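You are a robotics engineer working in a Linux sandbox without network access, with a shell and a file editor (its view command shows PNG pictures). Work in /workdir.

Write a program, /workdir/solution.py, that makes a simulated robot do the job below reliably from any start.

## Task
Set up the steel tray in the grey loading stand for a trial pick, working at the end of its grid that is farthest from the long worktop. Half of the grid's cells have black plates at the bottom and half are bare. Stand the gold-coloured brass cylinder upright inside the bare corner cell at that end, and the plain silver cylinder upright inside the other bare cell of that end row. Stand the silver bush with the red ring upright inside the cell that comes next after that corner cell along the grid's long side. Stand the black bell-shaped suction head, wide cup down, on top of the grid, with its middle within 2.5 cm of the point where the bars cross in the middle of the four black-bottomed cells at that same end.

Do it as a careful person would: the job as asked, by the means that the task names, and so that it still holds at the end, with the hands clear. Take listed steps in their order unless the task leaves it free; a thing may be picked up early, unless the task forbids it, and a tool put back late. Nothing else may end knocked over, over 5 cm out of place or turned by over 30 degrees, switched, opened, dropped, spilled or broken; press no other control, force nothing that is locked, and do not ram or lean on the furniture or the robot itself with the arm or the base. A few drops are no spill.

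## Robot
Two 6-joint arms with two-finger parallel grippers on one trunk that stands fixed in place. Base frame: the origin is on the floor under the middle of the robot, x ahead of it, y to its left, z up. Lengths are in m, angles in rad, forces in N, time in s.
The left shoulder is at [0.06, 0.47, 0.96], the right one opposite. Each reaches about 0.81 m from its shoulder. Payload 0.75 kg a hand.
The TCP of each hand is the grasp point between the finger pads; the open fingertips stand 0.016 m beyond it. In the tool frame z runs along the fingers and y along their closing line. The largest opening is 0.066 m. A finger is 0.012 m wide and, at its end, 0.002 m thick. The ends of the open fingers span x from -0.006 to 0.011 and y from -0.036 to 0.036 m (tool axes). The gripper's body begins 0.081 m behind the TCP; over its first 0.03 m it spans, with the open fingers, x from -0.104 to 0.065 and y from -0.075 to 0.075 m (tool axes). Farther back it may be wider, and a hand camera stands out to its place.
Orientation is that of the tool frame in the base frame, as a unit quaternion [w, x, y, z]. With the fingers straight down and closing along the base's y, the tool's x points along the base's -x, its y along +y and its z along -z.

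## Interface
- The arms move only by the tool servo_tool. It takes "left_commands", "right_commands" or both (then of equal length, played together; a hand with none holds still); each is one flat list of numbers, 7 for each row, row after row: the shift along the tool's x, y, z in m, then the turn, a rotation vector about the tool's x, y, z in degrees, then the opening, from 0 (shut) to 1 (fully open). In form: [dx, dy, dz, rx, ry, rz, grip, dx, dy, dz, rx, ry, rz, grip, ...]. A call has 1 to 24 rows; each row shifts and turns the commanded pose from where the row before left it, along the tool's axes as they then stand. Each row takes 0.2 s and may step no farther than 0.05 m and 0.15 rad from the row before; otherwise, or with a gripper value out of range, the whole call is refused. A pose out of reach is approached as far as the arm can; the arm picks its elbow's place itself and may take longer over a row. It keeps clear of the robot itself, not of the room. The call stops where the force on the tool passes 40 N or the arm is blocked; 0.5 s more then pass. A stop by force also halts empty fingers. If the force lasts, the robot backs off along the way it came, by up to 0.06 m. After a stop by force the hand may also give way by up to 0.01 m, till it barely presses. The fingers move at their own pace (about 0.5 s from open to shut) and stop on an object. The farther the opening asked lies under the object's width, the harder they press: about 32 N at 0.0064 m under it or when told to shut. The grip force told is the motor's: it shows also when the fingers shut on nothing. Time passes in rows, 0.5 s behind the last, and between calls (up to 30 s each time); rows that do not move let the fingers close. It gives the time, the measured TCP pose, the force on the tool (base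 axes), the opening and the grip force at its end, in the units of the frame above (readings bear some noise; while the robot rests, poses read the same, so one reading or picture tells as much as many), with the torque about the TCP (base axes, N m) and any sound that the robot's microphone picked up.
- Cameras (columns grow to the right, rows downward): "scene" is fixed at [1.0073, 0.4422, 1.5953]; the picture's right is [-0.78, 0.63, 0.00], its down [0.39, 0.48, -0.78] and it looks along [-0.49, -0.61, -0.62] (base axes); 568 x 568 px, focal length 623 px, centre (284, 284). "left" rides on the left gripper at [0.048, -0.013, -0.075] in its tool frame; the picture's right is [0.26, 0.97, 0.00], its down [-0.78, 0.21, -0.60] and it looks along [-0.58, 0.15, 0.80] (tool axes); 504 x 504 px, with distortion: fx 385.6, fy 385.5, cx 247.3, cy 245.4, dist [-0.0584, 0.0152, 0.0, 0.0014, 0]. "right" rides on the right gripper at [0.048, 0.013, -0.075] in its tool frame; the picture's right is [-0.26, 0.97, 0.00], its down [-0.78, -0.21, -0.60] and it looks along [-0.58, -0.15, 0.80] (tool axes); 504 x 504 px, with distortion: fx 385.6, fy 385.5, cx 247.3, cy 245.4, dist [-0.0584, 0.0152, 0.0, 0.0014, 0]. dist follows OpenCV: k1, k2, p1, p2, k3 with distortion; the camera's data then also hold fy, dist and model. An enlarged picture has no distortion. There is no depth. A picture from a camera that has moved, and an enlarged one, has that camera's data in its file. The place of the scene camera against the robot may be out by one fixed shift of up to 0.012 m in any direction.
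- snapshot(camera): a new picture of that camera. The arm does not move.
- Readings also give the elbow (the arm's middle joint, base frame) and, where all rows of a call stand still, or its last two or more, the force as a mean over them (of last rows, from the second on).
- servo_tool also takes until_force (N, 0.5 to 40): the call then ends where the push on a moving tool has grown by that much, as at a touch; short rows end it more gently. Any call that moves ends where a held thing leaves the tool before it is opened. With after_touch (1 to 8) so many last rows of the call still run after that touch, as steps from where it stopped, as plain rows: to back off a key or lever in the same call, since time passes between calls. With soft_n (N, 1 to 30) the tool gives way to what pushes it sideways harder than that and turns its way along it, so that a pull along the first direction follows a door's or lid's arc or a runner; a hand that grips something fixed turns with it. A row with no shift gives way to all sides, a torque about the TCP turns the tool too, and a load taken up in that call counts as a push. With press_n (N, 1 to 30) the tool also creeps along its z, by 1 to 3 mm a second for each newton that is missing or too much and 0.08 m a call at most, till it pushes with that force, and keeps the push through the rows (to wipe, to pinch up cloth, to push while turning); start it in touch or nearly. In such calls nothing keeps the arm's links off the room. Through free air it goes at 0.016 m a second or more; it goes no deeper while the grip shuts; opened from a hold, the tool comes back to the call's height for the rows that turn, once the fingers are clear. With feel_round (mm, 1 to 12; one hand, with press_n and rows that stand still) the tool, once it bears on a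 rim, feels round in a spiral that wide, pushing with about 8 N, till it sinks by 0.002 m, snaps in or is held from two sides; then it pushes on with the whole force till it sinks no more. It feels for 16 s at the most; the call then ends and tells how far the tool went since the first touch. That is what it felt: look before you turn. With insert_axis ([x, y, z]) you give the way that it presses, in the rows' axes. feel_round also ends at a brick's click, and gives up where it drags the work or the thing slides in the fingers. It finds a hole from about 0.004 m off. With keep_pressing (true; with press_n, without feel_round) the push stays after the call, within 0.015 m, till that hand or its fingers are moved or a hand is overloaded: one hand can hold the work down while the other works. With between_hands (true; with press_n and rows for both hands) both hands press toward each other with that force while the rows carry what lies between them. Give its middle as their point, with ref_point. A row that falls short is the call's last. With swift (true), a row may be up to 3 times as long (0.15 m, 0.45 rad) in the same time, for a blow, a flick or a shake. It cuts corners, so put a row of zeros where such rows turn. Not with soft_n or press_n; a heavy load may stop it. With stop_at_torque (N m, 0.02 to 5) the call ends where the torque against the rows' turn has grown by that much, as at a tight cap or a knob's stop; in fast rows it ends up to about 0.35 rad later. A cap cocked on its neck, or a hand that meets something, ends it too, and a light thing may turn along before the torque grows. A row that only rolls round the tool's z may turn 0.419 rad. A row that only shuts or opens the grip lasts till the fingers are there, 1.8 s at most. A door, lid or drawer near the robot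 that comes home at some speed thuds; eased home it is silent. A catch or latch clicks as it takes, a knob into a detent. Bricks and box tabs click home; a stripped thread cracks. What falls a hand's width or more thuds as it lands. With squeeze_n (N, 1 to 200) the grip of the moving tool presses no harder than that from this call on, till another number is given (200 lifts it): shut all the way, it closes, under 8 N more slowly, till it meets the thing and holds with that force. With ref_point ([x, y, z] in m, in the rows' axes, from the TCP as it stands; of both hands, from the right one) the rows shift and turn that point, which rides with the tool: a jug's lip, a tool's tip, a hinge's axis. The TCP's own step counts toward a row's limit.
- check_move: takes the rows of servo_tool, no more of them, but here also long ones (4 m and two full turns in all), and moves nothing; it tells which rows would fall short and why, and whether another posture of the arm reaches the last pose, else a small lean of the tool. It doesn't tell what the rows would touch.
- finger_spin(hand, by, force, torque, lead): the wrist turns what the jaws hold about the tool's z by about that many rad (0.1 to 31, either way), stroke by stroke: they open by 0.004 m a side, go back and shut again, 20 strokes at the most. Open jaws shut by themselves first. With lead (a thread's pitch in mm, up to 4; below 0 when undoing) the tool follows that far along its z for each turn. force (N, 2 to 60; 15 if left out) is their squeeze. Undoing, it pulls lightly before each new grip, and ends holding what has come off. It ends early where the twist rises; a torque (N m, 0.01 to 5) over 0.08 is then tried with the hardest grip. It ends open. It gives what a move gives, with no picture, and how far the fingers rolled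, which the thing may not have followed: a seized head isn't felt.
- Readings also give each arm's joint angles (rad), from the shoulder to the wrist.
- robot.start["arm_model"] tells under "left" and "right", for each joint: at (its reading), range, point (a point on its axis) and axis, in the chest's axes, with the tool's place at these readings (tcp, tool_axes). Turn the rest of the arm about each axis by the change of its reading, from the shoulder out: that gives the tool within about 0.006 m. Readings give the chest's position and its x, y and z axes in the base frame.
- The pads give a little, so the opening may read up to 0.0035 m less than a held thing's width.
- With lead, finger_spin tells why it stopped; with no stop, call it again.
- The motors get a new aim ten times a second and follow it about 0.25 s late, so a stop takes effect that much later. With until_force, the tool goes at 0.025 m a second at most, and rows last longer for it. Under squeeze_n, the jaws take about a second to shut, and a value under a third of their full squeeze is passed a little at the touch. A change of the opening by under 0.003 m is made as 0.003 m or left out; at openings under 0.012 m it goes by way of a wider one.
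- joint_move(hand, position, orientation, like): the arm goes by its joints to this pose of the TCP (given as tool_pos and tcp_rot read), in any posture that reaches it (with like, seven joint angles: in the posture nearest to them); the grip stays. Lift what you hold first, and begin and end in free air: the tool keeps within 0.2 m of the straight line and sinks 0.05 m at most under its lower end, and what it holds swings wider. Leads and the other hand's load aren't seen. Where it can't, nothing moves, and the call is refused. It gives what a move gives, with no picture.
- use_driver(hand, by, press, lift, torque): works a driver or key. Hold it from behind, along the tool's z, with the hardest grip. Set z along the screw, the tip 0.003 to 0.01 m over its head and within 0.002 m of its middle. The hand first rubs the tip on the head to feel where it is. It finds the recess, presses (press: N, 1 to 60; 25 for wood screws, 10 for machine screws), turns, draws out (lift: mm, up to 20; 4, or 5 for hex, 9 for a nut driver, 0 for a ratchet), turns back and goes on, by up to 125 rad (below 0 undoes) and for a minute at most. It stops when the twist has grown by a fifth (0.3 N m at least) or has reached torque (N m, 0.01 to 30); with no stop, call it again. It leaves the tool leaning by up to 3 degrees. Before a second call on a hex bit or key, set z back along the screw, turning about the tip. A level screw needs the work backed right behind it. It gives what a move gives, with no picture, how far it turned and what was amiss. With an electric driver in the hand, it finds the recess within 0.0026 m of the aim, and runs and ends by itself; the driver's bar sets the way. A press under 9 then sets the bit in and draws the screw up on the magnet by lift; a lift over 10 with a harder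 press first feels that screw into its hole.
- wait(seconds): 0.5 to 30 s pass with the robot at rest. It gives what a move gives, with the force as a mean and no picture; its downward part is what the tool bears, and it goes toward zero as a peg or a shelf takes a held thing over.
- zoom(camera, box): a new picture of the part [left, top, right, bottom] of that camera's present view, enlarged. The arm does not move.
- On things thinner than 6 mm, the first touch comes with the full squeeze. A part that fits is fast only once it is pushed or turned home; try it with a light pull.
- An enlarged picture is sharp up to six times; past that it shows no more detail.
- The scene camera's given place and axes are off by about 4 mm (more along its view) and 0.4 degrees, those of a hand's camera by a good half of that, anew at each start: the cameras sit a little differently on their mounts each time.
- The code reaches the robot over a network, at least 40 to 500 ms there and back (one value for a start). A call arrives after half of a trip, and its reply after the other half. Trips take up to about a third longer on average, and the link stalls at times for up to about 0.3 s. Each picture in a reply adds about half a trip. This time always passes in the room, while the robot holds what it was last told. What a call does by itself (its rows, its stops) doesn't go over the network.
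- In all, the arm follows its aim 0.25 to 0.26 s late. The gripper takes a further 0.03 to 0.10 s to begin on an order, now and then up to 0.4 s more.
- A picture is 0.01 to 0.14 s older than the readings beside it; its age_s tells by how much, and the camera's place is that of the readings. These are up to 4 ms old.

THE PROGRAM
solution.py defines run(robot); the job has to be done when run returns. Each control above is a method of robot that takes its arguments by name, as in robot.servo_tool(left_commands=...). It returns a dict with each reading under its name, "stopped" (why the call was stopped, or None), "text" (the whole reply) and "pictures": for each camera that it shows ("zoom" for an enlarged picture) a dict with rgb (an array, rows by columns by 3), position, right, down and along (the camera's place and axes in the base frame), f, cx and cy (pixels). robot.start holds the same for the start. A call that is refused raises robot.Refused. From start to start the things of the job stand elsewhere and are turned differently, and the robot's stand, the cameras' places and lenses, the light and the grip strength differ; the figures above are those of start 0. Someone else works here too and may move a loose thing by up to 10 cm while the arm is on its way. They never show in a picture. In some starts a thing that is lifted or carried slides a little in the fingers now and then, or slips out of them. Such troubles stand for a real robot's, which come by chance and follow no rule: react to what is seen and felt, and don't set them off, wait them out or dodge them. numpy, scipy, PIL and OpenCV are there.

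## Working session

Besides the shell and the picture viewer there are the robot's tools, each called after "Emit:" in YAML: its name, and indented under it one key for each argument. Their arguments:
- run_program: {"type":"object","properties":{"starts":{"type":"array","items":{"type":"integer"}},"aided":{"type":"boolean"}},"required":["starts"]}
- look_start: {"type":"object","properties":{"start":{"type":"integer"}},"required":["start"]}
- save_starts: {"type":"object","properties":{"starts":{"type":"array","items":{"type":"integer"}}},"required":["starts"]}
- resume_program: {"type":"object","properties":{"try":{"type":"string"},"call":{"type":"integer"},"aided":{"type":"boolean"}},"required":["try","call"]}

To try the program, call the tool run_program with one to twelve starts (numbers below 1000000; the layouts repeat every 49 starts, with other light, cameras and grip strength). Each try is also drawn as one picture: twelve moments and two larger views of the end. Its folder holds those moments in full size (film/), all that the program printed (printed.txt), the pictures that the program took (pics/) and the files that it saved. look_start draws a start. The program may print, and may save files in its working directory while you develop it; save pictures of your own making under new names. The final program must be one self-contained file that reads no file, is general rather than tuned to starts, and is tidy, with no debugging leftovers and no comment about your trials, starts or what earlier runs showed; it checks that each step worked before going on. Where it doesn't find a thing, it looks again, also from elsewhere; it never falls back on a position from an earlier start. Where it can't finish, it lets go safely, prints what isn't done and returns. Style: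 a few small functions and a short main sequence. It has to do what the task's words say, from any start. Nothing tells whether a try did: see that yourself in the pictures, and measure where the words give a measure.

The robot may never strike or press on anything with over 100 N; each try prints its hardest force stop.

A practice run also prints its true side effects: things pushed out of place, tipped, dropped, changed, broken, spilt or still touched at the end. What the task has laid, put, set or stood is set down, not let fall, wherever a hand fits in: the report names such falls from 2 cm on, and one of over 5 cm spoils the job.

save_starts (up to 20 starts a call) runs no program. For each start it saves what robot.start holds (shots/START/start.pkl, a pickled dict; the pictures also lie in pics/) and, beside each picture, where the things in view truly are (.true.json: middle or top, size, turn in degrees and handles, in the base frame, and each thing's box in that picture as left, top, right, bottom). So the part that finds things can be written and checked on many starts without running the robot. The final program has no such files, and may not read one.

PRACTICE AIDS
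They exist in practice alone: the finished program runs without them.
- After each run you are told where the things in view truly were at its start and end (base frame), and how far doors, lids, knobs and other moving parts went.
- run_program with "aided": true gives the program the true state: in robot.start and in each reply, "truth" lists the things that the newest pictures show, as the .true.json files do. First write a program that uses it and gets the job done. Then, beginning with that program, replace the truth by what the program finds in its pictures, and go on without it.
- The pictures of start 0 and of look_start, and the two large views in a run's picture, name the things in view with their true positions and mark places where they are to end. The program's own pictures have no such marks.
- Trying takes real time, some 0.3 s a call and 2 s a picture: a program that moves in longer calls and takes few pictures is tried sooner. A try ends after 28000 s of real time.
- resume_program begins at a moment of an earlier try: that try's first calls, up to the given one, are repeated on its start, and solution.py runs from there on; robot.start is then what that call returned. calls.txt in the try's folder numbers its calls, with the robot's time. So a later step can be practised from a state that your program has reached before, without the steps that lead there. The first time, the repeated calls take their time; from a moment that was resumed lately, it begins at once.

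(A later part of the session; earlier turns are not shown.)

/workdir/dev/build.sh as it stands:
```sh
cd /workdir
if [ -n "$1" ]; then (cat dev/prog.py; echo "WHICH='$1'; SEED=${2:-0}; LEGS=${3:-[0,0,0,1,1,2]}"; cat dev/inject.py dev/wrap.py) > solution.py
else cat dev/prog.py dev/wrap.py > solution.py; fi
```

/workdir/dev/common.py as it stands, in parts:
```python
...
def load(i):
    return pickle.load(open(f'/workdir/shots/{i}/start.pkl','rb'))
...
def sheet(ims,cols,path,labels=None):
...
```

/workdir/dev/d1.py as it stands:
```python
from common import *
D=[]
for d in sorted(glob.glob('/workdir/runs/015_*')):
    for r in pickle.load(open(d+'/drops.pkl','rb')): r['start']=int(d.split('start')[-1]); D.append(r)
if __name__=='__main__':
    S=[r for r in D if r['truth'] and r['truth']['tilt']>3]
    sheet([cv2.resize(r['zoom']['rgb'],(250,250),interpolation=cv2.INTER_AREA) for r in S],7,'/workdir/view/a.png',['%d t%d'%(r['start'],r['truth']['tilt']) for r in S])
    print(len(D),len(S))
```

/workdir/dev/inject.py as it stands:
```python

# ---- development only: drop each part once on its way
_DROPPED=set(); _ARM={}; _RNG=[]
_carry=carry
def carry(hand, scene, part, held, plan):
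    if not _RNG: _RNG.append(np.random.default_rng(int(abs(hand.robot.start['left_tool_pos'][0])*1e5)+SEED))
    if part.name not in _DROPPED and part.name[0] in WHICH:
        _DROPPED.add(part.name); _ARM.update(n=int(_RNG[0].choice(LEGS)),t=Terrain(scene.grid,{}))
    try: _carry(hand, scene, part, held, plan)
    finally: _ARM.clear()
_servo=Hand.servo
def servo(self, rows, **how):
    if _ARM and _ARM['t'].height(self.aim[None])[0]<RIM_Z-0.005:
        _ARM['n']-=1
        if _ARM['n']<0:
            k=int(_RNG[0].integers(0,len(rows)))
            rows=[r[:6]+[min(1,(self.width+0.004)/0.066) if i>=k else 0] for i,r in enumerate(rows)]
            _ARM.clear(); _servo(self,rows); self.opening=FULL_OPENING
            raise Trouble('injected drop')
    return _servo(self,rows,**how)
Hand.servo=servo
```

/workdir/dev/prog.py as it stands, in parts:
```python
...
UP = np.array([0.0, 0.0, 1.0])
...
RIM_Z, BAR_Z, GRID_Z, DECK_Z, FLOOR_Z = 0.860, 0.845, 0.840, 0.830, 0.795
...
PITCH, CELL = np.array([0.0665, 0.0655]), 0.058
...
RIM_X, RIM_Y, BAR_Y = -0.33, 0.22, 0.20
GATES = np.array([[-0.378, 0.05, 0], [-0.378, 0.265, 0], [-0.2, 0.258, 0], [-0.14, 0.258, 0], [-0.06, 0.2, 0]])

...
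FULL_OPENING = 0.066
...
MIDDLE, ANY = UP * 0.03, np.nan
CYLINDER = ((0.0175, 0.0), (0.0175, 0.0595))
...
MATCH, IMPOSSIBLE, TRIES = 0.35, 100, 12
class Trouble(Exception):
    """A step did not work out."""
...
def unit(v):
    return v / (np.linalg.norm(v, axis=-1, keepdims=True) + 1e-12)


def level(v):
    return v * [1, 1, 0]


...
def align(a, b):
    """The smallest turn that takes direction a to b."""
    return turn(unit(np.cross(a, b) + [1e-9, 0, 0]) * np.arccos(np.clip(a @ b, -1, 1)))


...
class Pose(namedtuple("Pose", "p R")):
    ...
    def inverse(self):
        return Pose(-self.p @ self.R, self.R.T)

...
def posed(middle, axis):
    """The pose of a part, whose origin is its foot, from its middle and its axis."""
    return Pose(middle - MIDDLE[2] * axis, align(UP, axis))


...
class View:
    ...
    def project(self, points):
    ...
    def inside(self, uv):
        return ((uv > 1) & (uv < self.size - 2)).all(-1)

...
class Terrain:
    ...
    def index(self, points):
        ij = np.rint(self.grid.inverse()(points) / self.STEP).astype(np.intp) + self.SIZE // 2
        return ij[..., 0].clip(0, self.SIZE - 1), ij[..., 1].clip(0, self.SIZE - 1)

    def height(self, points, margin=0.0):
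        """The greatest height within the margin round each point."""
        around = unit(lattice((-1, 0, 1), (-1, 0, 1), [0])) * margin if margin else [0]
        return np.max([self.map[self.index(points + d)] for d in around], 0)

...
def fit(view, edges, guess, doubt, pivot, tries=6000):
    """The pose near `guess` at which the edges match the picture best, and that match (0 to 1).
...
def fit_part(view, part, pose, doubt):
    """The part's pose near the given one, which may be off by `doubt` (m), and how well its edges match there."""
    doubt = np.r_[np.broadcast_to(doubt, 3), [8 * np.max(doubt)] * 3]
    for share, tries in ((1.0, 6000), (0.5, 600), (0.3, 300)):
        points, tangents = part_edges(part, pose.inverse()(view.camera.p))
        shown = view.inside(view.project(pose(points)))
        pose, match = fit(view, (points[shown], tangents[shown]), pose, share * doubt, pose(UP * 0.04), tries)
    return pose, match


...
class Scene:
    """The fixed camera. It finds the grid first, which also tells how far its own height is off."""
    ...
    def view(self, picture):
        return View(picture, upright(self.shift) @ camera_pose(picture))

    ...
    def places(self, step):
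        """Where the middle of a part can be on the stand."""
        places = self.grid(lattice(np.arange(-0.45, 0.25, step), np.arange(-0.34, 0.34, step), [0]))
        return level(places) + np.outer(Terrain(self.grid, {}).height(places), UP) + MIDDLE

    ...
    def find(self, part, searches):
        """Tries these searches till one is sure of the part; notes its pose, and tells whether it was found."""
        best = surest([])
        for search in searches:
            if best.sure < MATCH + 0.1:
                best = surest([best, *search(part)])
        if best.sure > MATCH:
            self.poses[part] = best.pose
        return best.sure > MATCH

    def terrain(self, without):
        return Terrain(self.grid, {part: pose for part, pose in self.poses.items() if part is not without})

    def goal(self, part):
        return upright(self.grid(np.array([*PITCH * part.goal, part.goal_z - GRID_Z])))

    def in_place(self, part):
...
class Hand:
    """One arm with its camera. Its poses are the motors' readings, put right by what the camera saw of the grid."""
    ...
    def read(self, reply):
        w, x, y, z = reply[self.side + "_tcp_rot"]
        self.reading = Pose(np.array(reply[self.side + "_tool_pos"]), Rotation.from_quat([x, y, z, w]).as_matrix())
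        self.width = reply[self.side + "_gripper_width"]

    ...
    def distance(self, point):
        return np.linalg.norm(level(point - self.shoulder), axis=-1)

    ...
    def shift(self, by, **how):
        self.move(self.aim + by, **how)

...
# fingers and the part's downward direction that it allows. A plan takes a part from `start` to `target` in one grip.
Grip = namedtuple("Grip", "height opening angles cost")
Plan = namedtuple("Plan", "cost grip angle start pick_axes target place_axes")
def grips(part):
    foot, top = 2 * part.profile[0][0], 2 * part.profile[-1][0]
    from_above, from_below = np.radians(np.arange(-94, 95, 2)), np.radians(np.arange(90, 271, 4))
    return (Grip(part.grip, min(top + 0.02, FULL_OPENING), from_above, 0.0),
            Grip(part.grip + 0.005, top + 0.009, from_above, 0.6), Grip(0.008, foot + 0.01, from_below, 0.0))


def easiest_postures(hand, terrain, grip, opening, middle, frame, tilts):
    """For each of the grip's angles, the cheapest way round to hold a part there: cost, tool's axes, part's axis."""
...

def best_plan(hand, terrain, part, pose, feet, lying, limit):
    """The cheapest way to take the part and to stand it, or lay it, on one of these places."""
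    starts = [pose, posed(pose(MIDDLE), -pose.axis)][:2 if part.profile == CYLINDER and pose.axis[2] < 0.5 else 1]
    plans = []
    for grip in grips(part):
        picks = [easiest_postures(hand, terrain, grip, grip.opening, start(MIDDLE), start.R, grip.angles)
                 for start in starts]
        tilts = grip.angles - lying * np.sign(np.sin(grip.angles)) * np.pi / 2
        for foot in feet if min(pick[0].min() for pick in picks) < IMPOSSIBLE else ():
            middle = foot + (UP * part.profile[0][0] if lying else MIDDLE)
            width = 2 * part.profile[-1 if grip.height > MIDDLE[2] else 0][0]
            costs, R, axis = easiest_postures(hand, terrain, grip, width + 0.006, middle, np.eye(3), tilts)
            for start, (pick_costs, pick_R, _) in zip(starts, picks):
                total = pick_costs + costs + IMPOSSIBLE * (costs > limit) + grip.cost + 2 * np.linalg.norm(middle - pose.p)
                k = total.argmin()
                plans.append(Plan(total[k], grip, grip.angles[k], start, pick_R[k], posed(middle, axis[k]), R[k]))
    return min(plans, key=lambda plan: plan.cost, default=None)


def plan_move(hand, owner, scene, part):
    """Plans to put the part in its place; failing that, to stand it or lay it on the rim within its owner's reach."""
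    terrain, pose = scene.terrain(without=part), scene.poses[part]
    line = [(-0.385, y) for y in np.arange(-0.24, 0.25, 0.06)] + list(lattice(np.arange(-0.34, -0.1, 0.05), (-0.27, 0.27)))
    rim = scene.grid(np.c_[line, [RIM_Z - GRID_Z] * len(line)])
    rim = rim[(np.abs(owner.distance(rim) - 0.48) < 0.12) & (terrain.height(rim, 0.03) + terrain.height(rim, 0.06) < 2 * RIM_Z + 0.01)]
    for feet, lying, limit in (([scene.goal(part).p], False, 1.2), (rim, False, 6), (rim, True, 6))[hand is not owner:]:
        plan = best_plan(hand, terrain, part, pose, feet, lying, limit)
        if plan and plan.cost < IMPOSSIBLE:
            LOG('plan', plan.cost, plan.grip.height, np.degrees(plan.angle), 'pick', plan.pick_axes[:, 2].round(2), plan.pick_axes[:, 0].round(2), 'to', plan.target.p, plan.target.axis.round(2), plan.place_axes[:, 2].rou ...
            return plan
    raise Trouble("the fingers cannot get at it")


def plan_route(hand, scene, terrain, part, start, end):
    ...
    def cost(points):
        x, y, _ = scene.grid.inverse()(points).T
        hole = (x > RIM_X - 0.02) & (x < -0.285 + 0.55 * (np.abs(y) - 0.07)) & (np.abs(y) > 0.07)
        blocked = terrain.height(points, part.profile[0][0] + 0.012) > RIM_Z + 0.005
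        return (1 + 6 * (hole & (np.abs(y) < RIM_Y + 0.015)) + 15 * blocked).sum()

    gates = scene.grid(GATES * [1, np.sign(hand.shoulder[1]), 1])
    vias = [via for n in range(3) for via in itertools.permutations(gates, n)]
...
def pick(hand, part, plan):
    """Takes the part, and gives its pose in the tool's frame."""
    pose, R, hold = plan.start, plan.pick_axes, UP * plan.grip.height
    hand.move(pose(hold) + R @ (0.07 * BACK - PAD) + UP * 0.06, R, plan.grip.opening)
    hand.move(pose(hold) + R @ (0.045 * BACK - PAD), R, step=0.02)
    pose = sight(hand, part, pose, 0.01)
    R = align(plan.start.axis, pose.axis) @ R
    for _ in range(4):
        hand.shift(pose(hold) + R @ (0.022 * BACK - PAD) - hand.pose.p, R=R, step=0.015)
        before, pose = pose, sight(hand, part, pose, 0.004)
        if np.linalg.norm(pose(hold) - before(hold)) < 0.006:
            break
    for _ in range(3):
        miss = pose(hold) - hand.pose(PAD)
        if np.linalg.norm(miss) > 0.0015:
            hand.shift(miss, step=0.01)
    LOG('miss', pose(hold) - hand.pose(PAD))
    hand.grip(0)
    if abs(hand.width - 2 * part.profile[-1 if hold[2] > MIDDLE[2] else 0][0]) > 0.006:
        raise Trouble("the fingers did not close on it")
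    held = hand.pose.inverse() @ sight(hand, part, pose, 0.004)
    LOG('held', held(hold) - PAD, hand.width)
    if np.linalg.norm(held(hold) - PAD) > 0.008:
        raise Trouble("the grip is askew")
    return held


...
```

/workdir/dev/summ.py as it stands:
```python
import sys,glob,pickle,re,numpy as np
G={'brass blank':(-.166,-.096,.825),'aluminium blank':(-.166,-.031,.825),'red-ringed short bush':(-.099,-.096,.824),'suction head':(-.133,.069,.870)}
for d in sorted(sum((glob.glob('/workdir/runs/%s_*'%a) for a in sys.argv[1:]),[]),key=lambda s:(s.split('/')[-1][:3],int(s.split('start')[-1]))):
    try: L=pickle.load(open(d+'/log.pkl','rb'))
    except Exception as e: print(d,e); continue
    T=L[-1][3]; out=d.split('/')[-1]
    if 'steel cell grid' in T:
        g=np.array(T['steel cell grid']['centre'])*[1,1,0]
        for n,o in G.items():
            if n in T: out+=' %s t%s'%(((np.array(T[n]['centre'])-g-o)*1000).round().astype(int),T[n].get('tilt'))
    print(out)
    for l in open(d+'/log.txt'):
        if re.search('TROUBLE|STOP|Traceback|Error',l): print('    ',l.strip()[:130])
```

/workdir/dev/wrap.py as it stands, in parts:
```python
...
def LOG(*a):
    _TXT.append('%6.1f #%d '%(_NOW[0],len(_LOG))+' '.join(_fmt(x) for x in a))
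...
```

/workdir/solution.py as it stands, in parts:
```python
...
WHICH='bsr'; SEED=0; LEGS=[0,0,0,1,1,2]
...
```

Emit:
run_program:
  starts: [24,25]
  aided: true

```text
start 24: the program ran to its end; ended at 724 s after 386 calls; force stops 0; side effects: blank tipped; picture: runs/018_start24/film.png
truly, at the start (base frame, m): red-ringed short bush middle [0.475, -0.296, 0.889], turned -25.0 degrees; second outer open grid cell top [0.599, -0.148, 0.795], turned 90.0 degrees; aluminium blank middle [0.608, -0.341, 0.89], turned -45.0 degrees; brass blank middle [0.312, -0.209, 0.89], turned 62.0 degrees; first outer open grid cell top [0.532, -0.148, 0.795], turned 90.0 degrees; suction head middle [0.477, 0.22, 0.89], turned -93.0 degrees; steel cell grid middle [0.698, -0.052, 0.817], turned 90.0 degrees; vent button middle [0.477, 0.22, 0.922], slid to -0.0 (shut 0.0, open 0.003); black nest plate middle [0.599, 0.013, 0.8], turned 90.0 degrees
truly, at the end (base frame, m): red-ringed short bush middle [0.6, -0.148, 0.824], turned -14.0 degrees; second outer open grid cell top [0.599, -0.148, 0.795], turned 90.0 degrees; aluminium blank middle [0.536, -0.083, 0.825], turned 99.0 degrees; brass blank middle [0.535, -0.146, 0.825], turned 46.0 degrees; first outer open grid cell top [0.532, -0.148, 0.795], turned 90.0 degrees; suction head middle [0.568, 0.012, 0.87], turned -86.0 degrees; steel cell grid middle [0.697, -0.052, 0.817], turned 90.0 degrees
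truly, parts that move: vent button slides from 0 (shut) to 3 (open) mm: -0 at the start, -0 to -0 on the way, -0 at the end; sliding carrier plate slides from 0 (shut) to 240 (open) mm: 0 at the start, 0 to 0.1 on the way, 0.1 at the end

start 25: the program ran to its end; ended at 586 s after 365 calls; force stops 0; side effects: suction head tipped; blank tipped; suction head was dropped, not set down; suction head was let fall 6 cm into its place; picture: runs/018_start25/film.png
truly, at the start (base frame, m): red-ringed short bush middle [0.413, -0.274, 0.889], turned -139.0 degrees; second outer open grid cell top [0.599, -0.098, 0.795], turned 90.0 degrees; aluminium blank middle [0.643, -0.239, 0.89], turned 74.0 degrees; brass blank middle [0.338, -0.174, 0.89], turned 108.0 degrees; first outer open grid cell top [0.532, -0.098, 0.795], turned 90.0 degrees; suction head middle [0.533, 0.268, 0.89], turned -141.0 degrees; steel cell grid middle [0.698, -0.002, 0.817], turned 90.0 degrees; vent button middle [0.533, 0.268, 0.922], slid to -0.0 (shut 0.0, open 0.003); black nest plate middle [0.599, 0.063, 0.8], turned 90.0 degrees
truly, at the end (base frame, m): red-ringed short bush middle [0.6, -0.096, 0.824], turned -134.0 degrees; second outer open grid cell top [0.599, -0.098, 0.795], turned 90.0 degrees; aluminium blank middle [0.531, -0.031, 0.825], turned -35.0 degrees; brass blank middle [0.531, -0.096, 0.825], turned 99.0 degrees; first outer open grid cell top [0.532, -0.098, 0.795], turned 90.0 degrees; suction head middle [0.53, 0.099, 0.835], turned 80.0 degrees; steel cell grid middle [0.698, -0.001, 0.817], turned 90.0 degrees
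truly, parts that move: vent button slides from 0 (shut) to 3 (open) mm: -0 at the start, -0 to -0 on the way, -0 at the end; sliding carrier plate slides from 0 (shut) to 240 (open) mm: 0 at the start, 0 to 0 on the way, 0 at the end
Not done: suction head
```

```bash
cd /workdir; python dev/summ.py 018; grep -v "touch\|down\|carry\|recognise" runs/018_start25/log.txt | cut -c1-170 | awk 'BEGIN{p=""} /truth/{l=$0; next} {if(l!=""){print l; l=""}; print}' | tail -75
```

```text
018_start24 [4 2 0] t0 [5 0 0] t180 [2 0 0] t0 [ 4 -5  0] t0
     52.0 #34 TROUBLE brass cylinder injected drop
     130.8 #67 STOP stopped in row 2 (right hand): the held thing left the tool; the commanded pose is now the measured one
     130.8 #68 TROUBLE brass cylinder stopped in row 2 (right hand): the held thing left the tool; the commanded pose is now the measur
     237.8 #143 STOP stopped in row 3 (right hand): the held thing left the tool; the commanded pose is now the measured one
     237.8 #144 TROUBLE silver cylinder stopped in row 3 (right hand): the held thing left the tool; the commanded pose is now the meas
     376.1 #221 TROUBLE red-ringed bush injected drop
     467.6 #288 TROUBLE suction head injected drop
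018_start25 [-1  1  0] t0 [-1  1  0] t180 [1 1 0] t0 [-35  31 -35] t180
     29.5 #19 TROUBLE brass cylinder it is not where it was expected
     63.8 #47 TROUBLE brass cylinder injected drop
     143.3 #112 TROUBLE silver cylinder injected drop
     317.0 #227 TROUBLE red-ringed bush injected drop
     397.6 #290 TROUBLE suction head injected drop
     511.4 #315 TROUBLE suction head it is not where it was expected
 131.8 #103 sight silver cylinder [ 0.7 -0.1 -0.4] [ 0.1 -0.6 -0. ] 0.7476
 134.0 #104 miss [-0.6 -0.4  0. ]
 135.6 #104    truth aluminium [0.645, -0.239, 0.89] 0
 135.6 #106 sight silver cylinder [1.6 0.2 0.3] [-0.1 -0.1  0. ] 0.6973
 135.6 #106 held [ 1.2 -0.7 -0.8] 0.034
 143.3 #111    truth aluminium [0.625, -0.175, 0.852] 79
 143.3 #112 TROUBLE silver cylinder injected drop
 148.8 #123 change [ 0.632 -0.175  0.86 ] 0.8524
 148.8 #124 change [ 0.637 -0.26   0.89 ] 0.6802
 148.8 #125 change [ 0.632 -0.125  0.87 ] 0.6087
 148.8 #126 change [ 0.647 -0.22   0.875] 0.5445
 188.8 #132 grid [-2.8  1.9 -0.8] [ 0.7 -0.4  0.1] 0.6316 400
 188.8 #132 plan 7.48 0.05 -66 pick [ 0.09  0.59 -0.81] [-0.02 -0.81 -0.59] to [ 0.508 -0.28   0.86 ] [-0. -0.  1.] [ 0.46 -0.79 -0.41]
 201.7 #135 sight silver cylinder [-4.8 -0.2  0. ] [-1.1  0.3 -1. ] 0.463
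 203.7 #137 sight silver cylinder [ 0.1  0.3 -0.1] [ 0.3 -0.   0.1] 0.569
 207.4 #140 miss [ 0.  -0.5  6.1]
 208.9 #142 sight silver cylinder [-1.3  0.8 -0.5] [ 0.1  0.4 -2.2] 0.547
 208.9 #142 held [-3.4  1.6 -4.7] 0.0329
 223.9 #149    truth aluminium [0.51, -0.276, 0.939] 178
 223.9 #151 inhand [-1.2 -2.5  3.1] [-0.7 -1.1  0. ] 0.674
 223.9 #151 grid [0. 0. 0.] [0. 0. 0.] 0 0
 223.9 #151 lean [-0.7 -2.1 -0. ]
 230.0 #155    truth aluminium [0.507, -0.271, 0.891] 179
 243.9 #170 plan 0.6903 0.05 26 pick [ 0.41  0.14 -0.9 ] [-0.85 -0.31 -0.43] to [ 0.53  -0.043  0.795] [ 0. -0.  1.] [ 0.34  0.28 -0.9 ]
 252.9 #173 sight silver cylinder [ 1.2  5.2 -0.8] [ 0.4  1.1 -0. ] 0.6611
 255.1 #175 sight silver cylinder [ 0.3  0.5 -0.5] [ 0.1 -1.   0. ] 0.7202
 257.4 #176 miss [ 0.3  0.1 -0.1]
 258.9 #178 sight silver cylinder [ 1.2 -0.8 -0. ] [ 0.7  0.  -0. ] 0.5834
 258.9 #178 held [ 1.3 -1.   0.1] 0.034
 273.3 #188    truth aluminium [0.533, -0.033, 0.905] 180
 273.3 #190 inhand [-0.1 -0.6  0.8] [ 0.1 -0.  -0. ] 0.728
 273.3 #190 grid [ 0.5 -2.   1.5] [-0.5  0.3 -0.4] 0.5835 376
 273.3 #190 lean [ 0.4 -0.7 -0. ]
 283.1 #198    truth aluminium [0.531, -0.032, 0.825] 179
 294.2 #211 plan 0.7966 0.0515 28 pick [ 0.4   0.22 -0.89] [-0.77 -0.45 -0.46] to [ 0.597 -0.108  0.795] [0. 0. 1.] [ 0.41  0.23 -0.88]
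 302.3 #214 sight red-ringed bush [0.3 3.4 2.2] [ 0.2  0.5 -0. ] 0.6846
 304.3 #216 sight red-ringed bush [ 0.1  0.4 -0.6] [ 0.1  0.2 -0. ] 0.6179
 308.2 #219 miss [-2.1 -1.1 -0. ]
 309.4 #221 sight red-ringed bush [ 0.5 -0.3 -0.2] [ 0.  -0.4  0. ] 0.5801
 309.4 #221 held [ 1.9 -0.3 -0.8] 0.0249
 317.0 #226    truth red-ringe [0.506, -0.252, 0.889] 0
 317.0 #227 TROUBLE red-ringed bush injected drop
 322.4 #237 plan 0.6838 0.0515 28 pick [ 0.43  0.15 -0.89] [-0.84 -0.31 -0.46] to [ 0.597 -0.108  0.795] [0. 0. 1.] [ 0.41  0.23 -0.88]
 333.7 #240 sight red-ringed bush [-1.3  2.6  2.7] [ 0.4  0.8 -0. ] 0.6406
 335.9 #242 sight red-ringed bush [ 0.8  0.5 -1.3] [ 0.1 -0.2 -0. ] 0.6059
 338.2 #243 miss [-0.1  0.   0.1]
 339.2 #245 sight red-ringed bush [ 0.5 -0.3 -0. ] [ 0.  -0.8  0. ] 0.5209
 339.2 #245 held [ 0.3 -0.2 -0.3] 0.0251
 348.8 #252    truth red-ringe [0.601, -0.096, 0.887] 0
 348.8 #254 inhand [-0.3 -0.7  0.8] [-0.7  1.8  0. ] 0.5869
 348.8 #254 grid [ 0.3  0.7 -0.3] [ 0.4 -0.1  0. ] 0.5742 309
 348.8 #254 lean [-0.4  1.4  0. ]
 356.0 #259    truth red-ringe [0.599, -0.097, 0.824] 1
 376.2 #275 fingers [-0.2 -0.4  0.3] 0.5524
 376.2 #275 grid [ -2.1 -16.3  -4.1] [-3.4 -0.9  4.7] 0.5965 679
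 376.2 #275 plan 0.6674 0.049 28 pick [ 0.44 -0.18 -0.88] [-0.83  0.29 -0.47] to [0.563 0.056 0.84 ] [0. 0. 1.] [ 0.36 -0.3  -0.88]
 383.1 #278 sight suction head [ 4.7 -1.3 -2.1] [ 1.6 -0.4  0. ] 0.6643
 385.3 #280 sight suction head [-0.7  0.7 -0.1] [0.2 0.2 0. ] 0.6055
 389.5 #283 miss [-1.1  1.5 -0.5]
 391.0 #285 sight suction head [-0.9 -0.1  0.5] [-0.2  0.4  0. ] 0.5067
 391.0 #285 held [ 2.1  0.5 -0.9] 0.0552
 397.6 #289    truth suction h [0.523, 0.109, 0.843] 156
 397.6 #290 TROUBLE suction head injected drop
 399.2 #290    truth suction h [0.53, 0.099, 0.835] 180
 402.8 #302 change [0.55  0.285 0.89 ] 0.9984
 402.8 #303 change [0.52  0.245 0.89 ] 0.9298
 402.8 #304 change [0.506 0.065 0.825] 0.906
 402.8 #305 change [0.536 0.12  0.87 ] 0.8581
 402.8 #306 change [0.536 0.105 0.825] 0.7651
 402.8 #307 change [0.5   0.21  0.875] 0.5103
 402.8 #308 change [0.586 0.125 0.87 ] 0.4034
 496.9 #312 grid [ 0.6 -3.2 -3.7] [-0.1 -0.1  0.5] 0.5192 619
 496.9 #312 plan 4.729 0.008 214 pick [ 0.39 -0.55 -0.74] [-0.29  0.69 -0.66] to [0.337 0.064 0.888] [-0.87 -0.5   0.  ] [-0.72 -0.41 -0.56]
 511.4 #315 sight suction head [13.4 -3.7  1.7] [-1.3  3.5 -0.5] 0.3036
 511.4 #315 TROUBLE suction head it is not where it was expected
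```

```bash
cd /workdir/dev; python - <<'E'
from d1 import *
S=[r for r in D if r['truth'] and r['truth']['tilt']>30 and r['part']<2]
sheet([r['zoom']['rgb'][114:454,114:454] for r in S],5,'/workdir/view/a.png',['%d t%d'%(r['start'],r['truth']['tilt']) for r in S])
E
```

```text
(no output)
```

View /workdir/view/a.png

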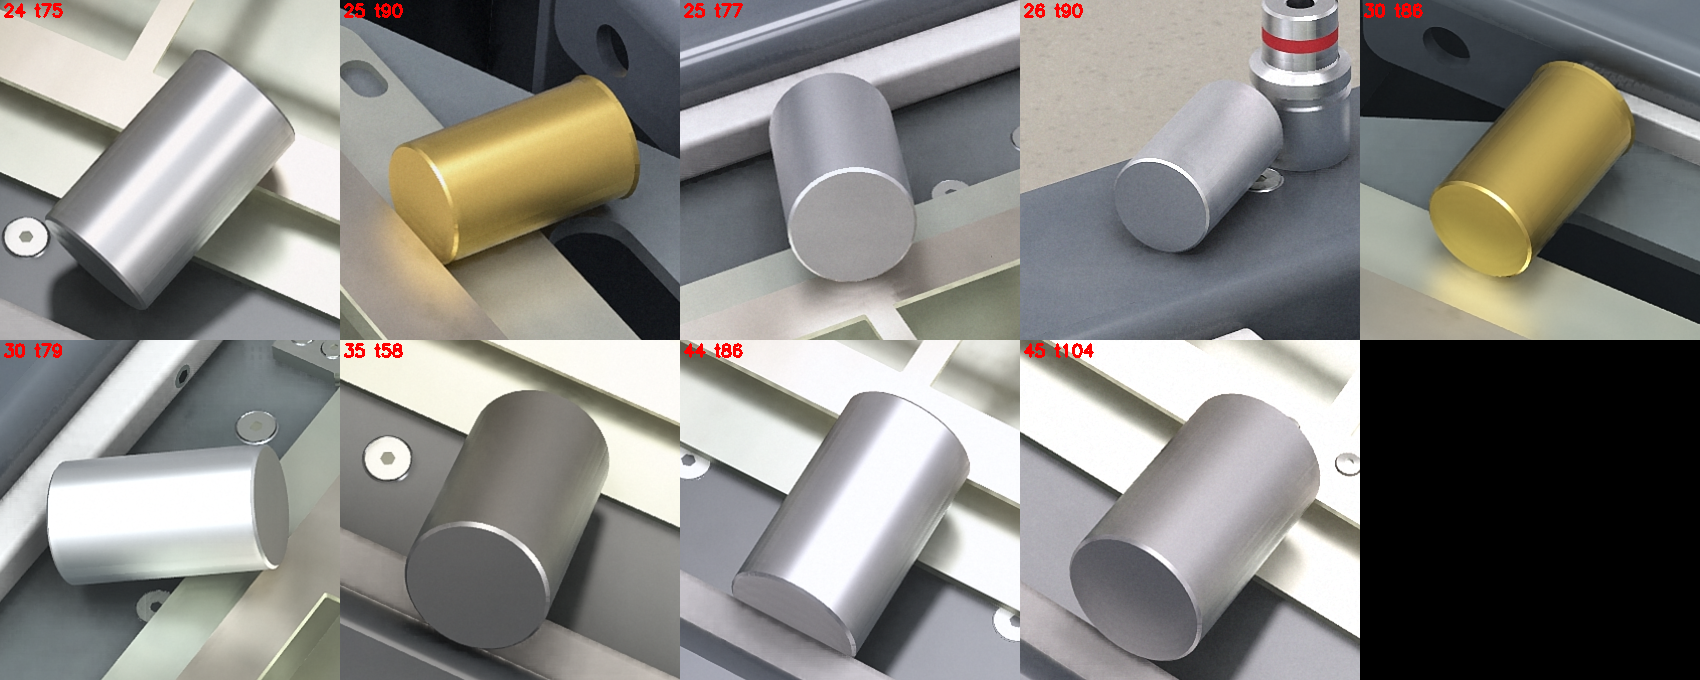

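```bash
cd /workdir/dev; python - <<'E'
s=open('prog.py').read()
def rep(a,b):
    global s
    assert s.count(a)==1,a
    s=s.replace(a,b)
i=s.index('def best_plan'); j=s.index('def plan_move')
s=s[:i]+'''def best_plan(hand, terrain, part, pose, feet, lying, limit):
    """The cheapest way to take the part and to stand it, or lay it, on one of these places."""
    plans = []
    for grip in grips(part):
        taking, pick_axes, _ = easiest_postures(hand, terrain, grip, grip.opening, pose(MIDDLE), pose.R, grip.angles)
        tilts = grip.angles - lying * np.sign(np.sin(grip.angles)) * np.pi / 2
        for foot in feet if taking.min() < IMPOSSIBLE else ():
            middle = foot + (UP * part.profile[0][0] if lying else MIDDLE)
            putting, place_axes, axis = easiest_postures(hand, terrain, grip, grip.width + 0.006, middle, np.eye(3), tilts)
            total = taking + putting + IMPOSSIBLE * (putting > limit) + grip.cost + 2 * np.linalg.norm(middle - pose.p)
            k = total.argmin()
            plans.append(Plan(total[k], grip, grip.angles[k], pose, pick_axes[k], posed(middle, axis[k]), place_axes[k]))
    return min(plans, key=lambda plan: plan.cost, default=None)


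'''+s[j:]
rep('"height opening angles cost"','"height width opening angles cost"')
rep('''    return (Grip(part.grip, min(top + 0.02, FULL_OPENING), from_above, 0.0),
            Grip(part.grip + 0.005, top + 0.009, from_above, 0.6), Grip(0.008, foot + 0.01, from_below, 0.0))''','''    return (Grip(part.grip, top, min(top + 0.02, FULL_OPENING), from_above, 0.0),
            Grip(part.grip + 0.005, top, top + 0.009, from_above, 0.6), Grip(0.008, foot, foot + 0.01, from_below, 0.0))''')
rep('2 * part.profile[-1 if hold[2] > MIDDLE[2] else 0][0]) > 0.006','plan.grip.width) > 0.006')
rep('''        if best.sure > MATCH:
            self.poses[part] = best.pose
        return best.sure > MATCH
''','''        if best.sure > MATCH:
            self.poses[part] = self.right_way_up(part, best.pose)
        return best.sure > MATCH

    def right_way_up(self, part, pose):
        """A cylinder's ends look alike. Its top is the end that was so before, or the one that toppled forward."""
        before = self.poses.get(part, pose)
        top = 4 * level(before.axis) + UP + 0.4 * unit(level(self.goal(part).p - before.p))
        return posed(pose(MIDDLE), -pose.axis) if part.profile == CYLINDER and pose.axis @ top < 0 else pose
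''')
rep('''        shown = view.inside(view.project(pose(points)))
        pose, match = fit(view, (points[shown]''','''        shown = view.inside(view.project(pose(points))) & (pose(points)[:, 2] > GRID_Z - 0.02)
        pose, match = fit(view, (points[shown]''')
rep('''GATES = np.array([[-0.378, 0.05, 0], [-0.378, 0.265, 0], [-0.2, 0.258, 0], [-0.14, 0.258, 0], [-0.06, 0.2, 0]])''',
'''GATES = ((-0.378, 0.05), (-0.378, 0.265), (-0.2, 0.258), (-0.133, 0.25), (-0.133, 0.15), (-0.06, 0.2))''')
rep('''        return (1 + 6 * (hole & (np.abs(y) < RIM_Y + 0.015)) + 15 * blocked).sum()

    gates = scene.grid(GATES * [1, np.sign(hand.shoulder[1]), 1])''','''        ground = terrain.height(points)
        hard_to_reach = (ground < DECK_Z) | (ground < RIM_Z) & (hand.distance(points) > 0.63)
        return (1 + 6 * (hole & (np.abs(y) < RIM_Y + 0.015)) + 15 * blocked + 2 * hard_to_reach).sum()

    gates = scene.grid(np.array([(x, np.copysign(y, hand.shoulder[1]), 0) for x, y in GATES]))''')
rep('''def carry(hand''','''def draw_out(hand, scene, held):
    """Rights a part that is down in a cell, brings it to the cell's middle and feels for the way out."""
    pose, up = hand.pose @ held, UP * np.sign((hand.pose @ held).axis[2])
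    local = scene.grid.inverse()(pose(MIDDLE))
    middle = scene.grid(np.r_[(local[:2] // PITCH + 0.5) * PITCH, local[2] + 0.008])
    R = align(pose.axis, up) @ hand.pose.R
    for _ in range(4):
        hand.shift(middle - R @ held(MIDDLE) - hand.pose.p, R=R, step=0.005)
        LOG('centre', hand.pose(held(MIDDLE)) - middle)
    hand.servo(np.zeros((2, 7)), press_n=6, feel_round=6, insert_axis=(UP @ hand.pose.R).tolist())
    hand.command = hand.reading
    LOG('drawn', hand.pose(held(MIDDLE)) - middle)
    if hand.pose(held(MIDDLE))[2] < GRID_Z + 0.025:
        raise Trouble("it is caught under the bars")


def carry(hand''')
rep('''    carry(hand, scene, part, held, plan)
''','''    if plan.start(MIDDLE)[2] < GRID_Z + 0.001:
        draw_out(hand, scene, held)
    carry(hand, scene, part, held, plan)
''')
open('prog.py','w').write(s)
w=open('inject.py').read().replace("part.name[0] in WHICH","part.name[1] in WHICH")
open('inject.py','w').write(w)
E
cat > resume.py <<'E'

# ---- development only: go on from an earlier try
import pickle as _p, json as _j, glob as _g
_OLD=_p.load(open('/workdir/runs/%s/log.pkl'%TRY,'rb'))
_hinit=Hand.__init__
def _h(self,robot,side):
    now=robot.start; robot.start=_OLD[0][2]; _hinit(self,robot,side); robot.start=now
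    self.read(robot.wait(seconds=0.5)); self.command=self.reading
Hand.__init__=_h
_sinit=Scene.__init__
def _s(self,robot):
    _sinit(self,robot)
    f=sorted(_g.glob('/workdir/runs/%s/pics/*scene.png'%TRY))[2]
    self.before=self.view(dict(self.whole.picture,rgb=cv2.imread(f)[...,::-1]))
Scene.__init__=_s
_fp=find_parts
PARTS=tuple(PARTS[k] for k in ONLY)
E
cat > buildr.sh <<'E'
cd /workdir; (cat dev/prog.py; echo "TRY='$1'; ONLY=$2"; cat dev/resume.py dev/wrap.py) > solution.py
E
cat > lg.sh <<'E'
grep -v "touch\|down\|carry\|recognise\|change" /workdir/runs/$1/log.txt | cut -c1-170 | awk '/truth/{l=$0; next} {if(l!=""){print l; l=""}; print} END{print l}'
E
sh buildr.sh 018_start25 "[3]"; ls ../runs/018_start25/pics | grep scene.png | head -4; sed -n 290,300p ../runs/018_start25/calls.txt; tail -32 ../runs/018_start25/log.txt | cut -c1-120
```

```text
000_scene.png
003_scene.png
005_scene.png
006_scene.png
290 399.2 s servo_tool
291 402.0 s servo_tool
292 402.8 s servo_tool
293 402.9 s snapshot
294 403.2 s zoom
295 404.2 s zoom
296 405.3 s zoom
297 406.6 s zoom
298 409.0 s zoom
299 410.0 s zoom
300 410.9 s zoom
 538.1 #334 recognise suction head [0.295 0.3   0.89 ] [0.   0.01 1.  ] 0.1082 1
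 542.4 #337 recognise suction head [0.391 0.188 0.889] [-0.02  0.04  1.  ] 0.1696 1
 542.4 #337 recognise suction head [0.421 0.295 0.889] [-0.01 -0.    1.  ] 0.1472 1
 542.4 #337 recognise suction head [0.389 0.299 0.887] [ 0.   -0.01  1.  ] 0.1503 1
 542.4 #337 recognise suction head [0.403 0.209 0.892] [ 0.01 -0.    1.  ] 0.1291 1
 547.6 #340 recognise suction head [0.61  0.185 0.892] [-0.01 -0.02  1.  ] 0.1414 1
 547.6 #340 recognise suction head [0.552 0.332 0.89 ] [-0.01  0.02  1.  ] 0.1381 0.1901
 547.6 #340 recognise suction head [0.631 0.184 0.891] [-0.01 -0.02  1.  ] 0.1025 1
 551.8 #343 recognise brass cylinder [ 0.528 -0.108  0.825] [0.01 0.02 1.  ] 0.5966 1
 551.8 #344 recognise silver cylinder [ 0.529 -0.042  0.825] [0.01 0.01 1.  ] 0.6749 1
 551.8 #345 recognise red-ringed bush [ 0.598 -0.107  0.825] [0.02 0.01 1.  ] 0.469 1
 551.8 #346 recognise suction head [0.283 0.148 0.89 ] [-0.03  0.01  1.  ] 0.09591 1
 551.8 #347 recognise suction head [0.436 0.19  0.89 ] [-0.04 -0.03  1.  ] 0.1343 1
 551.8 #348 recognise suction head [0.283 0.19  0.89 ] [-0.03  0.    1.  ] 0.113 1
 551.8 #349 recognise suction head [0.284 0.071 0.89 ] [-0.04  0.02  1.  ] 0.08904 1
 564.4 #352 recognise suction head [ 0.35  -0.098  0.891] [-0.04  0.    1.  ] 0.1925 1
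 564.4 #352 recognise suction head [0.352 0.125 0.89 ] [-0.01 -0.    1.  ] 0.1188 1
 564.4 #352 recognise suction head [ 0.276 -0.103  0.893] [-0.   -0.01  1.  ] 0.08959 0
 564.4 #352 recognise suction head [ 0.353 -0.084  0.893] [0. 0. 1.] 0.1497 1
 569.4 #355 recognise suction head [0.333 0.214 0.89 ] [0.   0.01 1.  ] 0.1519 1
 569.4 #355 recognise suction head [0.342 0.294 0.89 ] [-0.    0.01  1.  ] 0.1257 1
 569.4 #355 recognise suction head [0.361 0.207 0.893] [0.02 0.   1.  ] 0.124 1
 569.4 #355 recognise suction head [0.246 0.093 0.892] [ 0. -0.  1.] 0.1024 1
 574.3 #358 recognise suction head [0.391 0.192 0.89 ] [-0.    0.02  1.  ] 0.1739 1
 574.3 #358 recognise suction head [0.422 0.294 0.892] [-0.03 -0.    1.  ] 0.1597 0.06236
 574.3 #358 recognise suction head [0.386 0.301 0.89 ] [0.   0.02 1.  ] 0.1317 1
 574.3 #358 recognise suction head [0.379 0.218 0.891] [0.02 0.   1.  ] 0.1115 1
 579.4 #361 recognise suction head [0.605 0.184 0.89 ] [-0.02 -0.03  1.  ] 0.1336 1
 579.4 #361 recognise suction head [0.539 0.331 0.889] [-0.    0.04  1.  ] 0.1483 1
 583.2 #364 recognise brass cylinder [ 0.528 -0.108  0.825] [0.01 0.02 1.  ] 0.5906 1
 583.2 #365 recognise silver cylinder [ 0.528 -0.042  0.825] [0.01 0.01 1.  ] 0.6824 1
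 583.2 #366 recognise red-ringed bush [ 0.598 -0.107  0.825] [0.02 0.01 1.  ] 0.4525 1
```

Emit:
resume_program:
  try: "runs/018_start25"
  call: 295
  aided: true

```text
start 25: the program ran to its end; ended at 772 s after 115 calls; force stops 0; side effects: suction head tipped; blank tipped; picture: runs/019_start25/film.png
truly, at the start (base frame, m): red-ringed short bush middle [0.413, -0.274, 0.889], turned -139.0 degrees; second outer open grid cell top [0.599, -0.098, 0.795], turned 90.0 degrees; aluminium blank middle [0.643, -0.239, 0.89], turned 74.0 degrees; brass blank middle [0.338, -0.174, 0.89], turned 108.0 degrees; first outer open grid cell top [0.532, -0.098, 0.795], turned 90.0 degrees; suction head middle [0.533, 0.268, 0.89], turned -141.0 degrees; steel cell grid middle [0.698, -0.002, 0.817], turned 90.0 degrees; vent button middle [0.533, 0.268, 0.922], slid to -0.0 (shut 0.0, open 0.003); black nest plate middle [0.599, 0.063, 0.8], turned 90.0 degrees
truly, at the end (base frame, m): red-ringed short bush middle [0.6, -0.096, 0.824], turned -134.0 degrees; second outer open grid cell top [0.599, -0.098, 0.795], turned 90.0 degrees; aluminium blank middle [0.531, -0.031, 0.825], turned -35.0 degrees; brass blank middle [0.531, -0.096, 0.825], turned 99.0 degrees; first outer open grid cell top [0.532, -0.098, 0.795], turned 90.0 degrees; suction head middle [0.521, 0.098, 0.835], turned 79.0 degrees; steel cell grid middle [0.699, 0.0, 0.817], turned 90.0 degrees
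truly, parts that move: vent button slides from 0 (shut) to 3 (open) mm: -0 at the start, -0 to -0 on the way, -0 at the end; sliding carrier plate slides from 0 (shut) to 240 (open) mm: 0 at the start, 0 to 0 on the way, 0 at the end
Not done: suction head
```

```bash
cd /workdir && ls dev runs | head -100 && sh dev/lg.sh 019_start25 | head -150
```

```text
dev:
aided1.py
build.sh
buildr.sh
common.py
d1.py
d2.py
d3.py
d4.py
d5.py
d6.py
drop.py
inject.py
lg.sh
p1.py
p2.py
prog.py
prog_v1.py
prog_v2.py
resume.py
s1.py
s2.py
summ.py
t1.py
t10.py
t11.py
t2.py
t3.py
t4.py
t5.py
t6.py
t7.py
t8.py
t9.py
vis.py
wrap.py
x1.py
x2.py

runs:
004_start0
005_start2
006_start2
007_start12
007_start22
007_start3
007_start35
007_start5
007_start9
008_start22
008_start3
009_start0
009_start2
010_start0
011_start0
012_start1
012_start10
012_start11
012_start12
012_start13
012_start3
012_start4
012_start5
012_start6
012_start7
012_start8
012_start9
013_start11
014_start0
014_start11
014_start14
014_start15
014_start16
014_start17
014_start18
014_start19
014_start20
014_start21
014_start22
014_start23
015_start24
015_start25
015_start26
015_start28
015_start29
015_start30
015_start33
015_start35
015_start44
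015_start45
016_start0
017_start0
018_start24
018_start25
019_start25
 408.2 #7 scene grid [ 0.696 -0.009  0.842] 0.6011
 521.7 #24 fingers [-0.1 -0.4  0.2] 0.5517
 521.7 #24 grid [ -1.8 -15.8  -3.9] [-3.4 -0.9  4.6] 0.5649 677
 526.2 #27 grid [ 1.7 -3.  -1.7] [-0.4  0.4  0.9] 0.4864 652
 526.2 #27 plan 3.784 0.008 222 pick [ 0.42 -0.63 -0.66] [-0.35  0.56 -0.75] to [0.47  0.286 0.888] [-0.5  -0.87  0.  ] [-0.37 -0.64 -0.67]
 543.2 #30 sight suction head [ 9.7 10.   5.6] [4.8 1.8 0.2] 0.5113
 545.7 #32 sight suction head [-2.1 -3.6 -2.4] [-0.4 -0.2 -0. ] 0.5381
 548.9 #34 miss [-0.7  1.3 -0.3]
 550.4 #34    truth suction h [0.532, 0.099, 0.835] 180
 550.4 #36 sight suction head [-1.1  0.2 -1.3] [0.3 0.3 0. ] 0.5494
 550.4 #36 held [ 2.8 -0.5 -0.6] 0.0549
 553.0 #37    truth suction h [0.529, 0.1, 0.836] 179
 553.0 #38 centre [ 5.2  4.  -7.9]
 554.0 #38    truth suction h [0.524, 0.097, 0.836] 178
 554.0 #39 centre [ 0.1  0.2 -7.8]
 555.0 #39    truth suction h [0.519, 0.097, 0.836] 177
 555.0 #40 centre [-4.8  0.3 -7.5]
 556.0 #40    truth suction h [0.519, 0.096, 0.839] 177
 556.0 #41 centre [-5.6 -0.7 -3.9]
 566.2 #41    truth steel cel [0.698, 0.001, 0.835] 5
 566.2 #41 STOP stopped in row 2 (left hand): it sank and bears again, or is held from two sides; the commanded pose is now the measured one
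 566.2 #42 SHORT []
 566.2 #42 TROUBLE suction head stopped in row 2 (left hand): it sank and bears again, or is held from two sides; the commanded pose is now the measured one
 576.8 #54    truth suction h [0.521, 0.098, 0.835] 179
 696.4 #76 grid [-6.2 -0.5  0.8] [ 0.7 -0.6 -0.1] 0.5732 453
 696.4 #76 TROUBLE suction head the fingers cannot get at it
```

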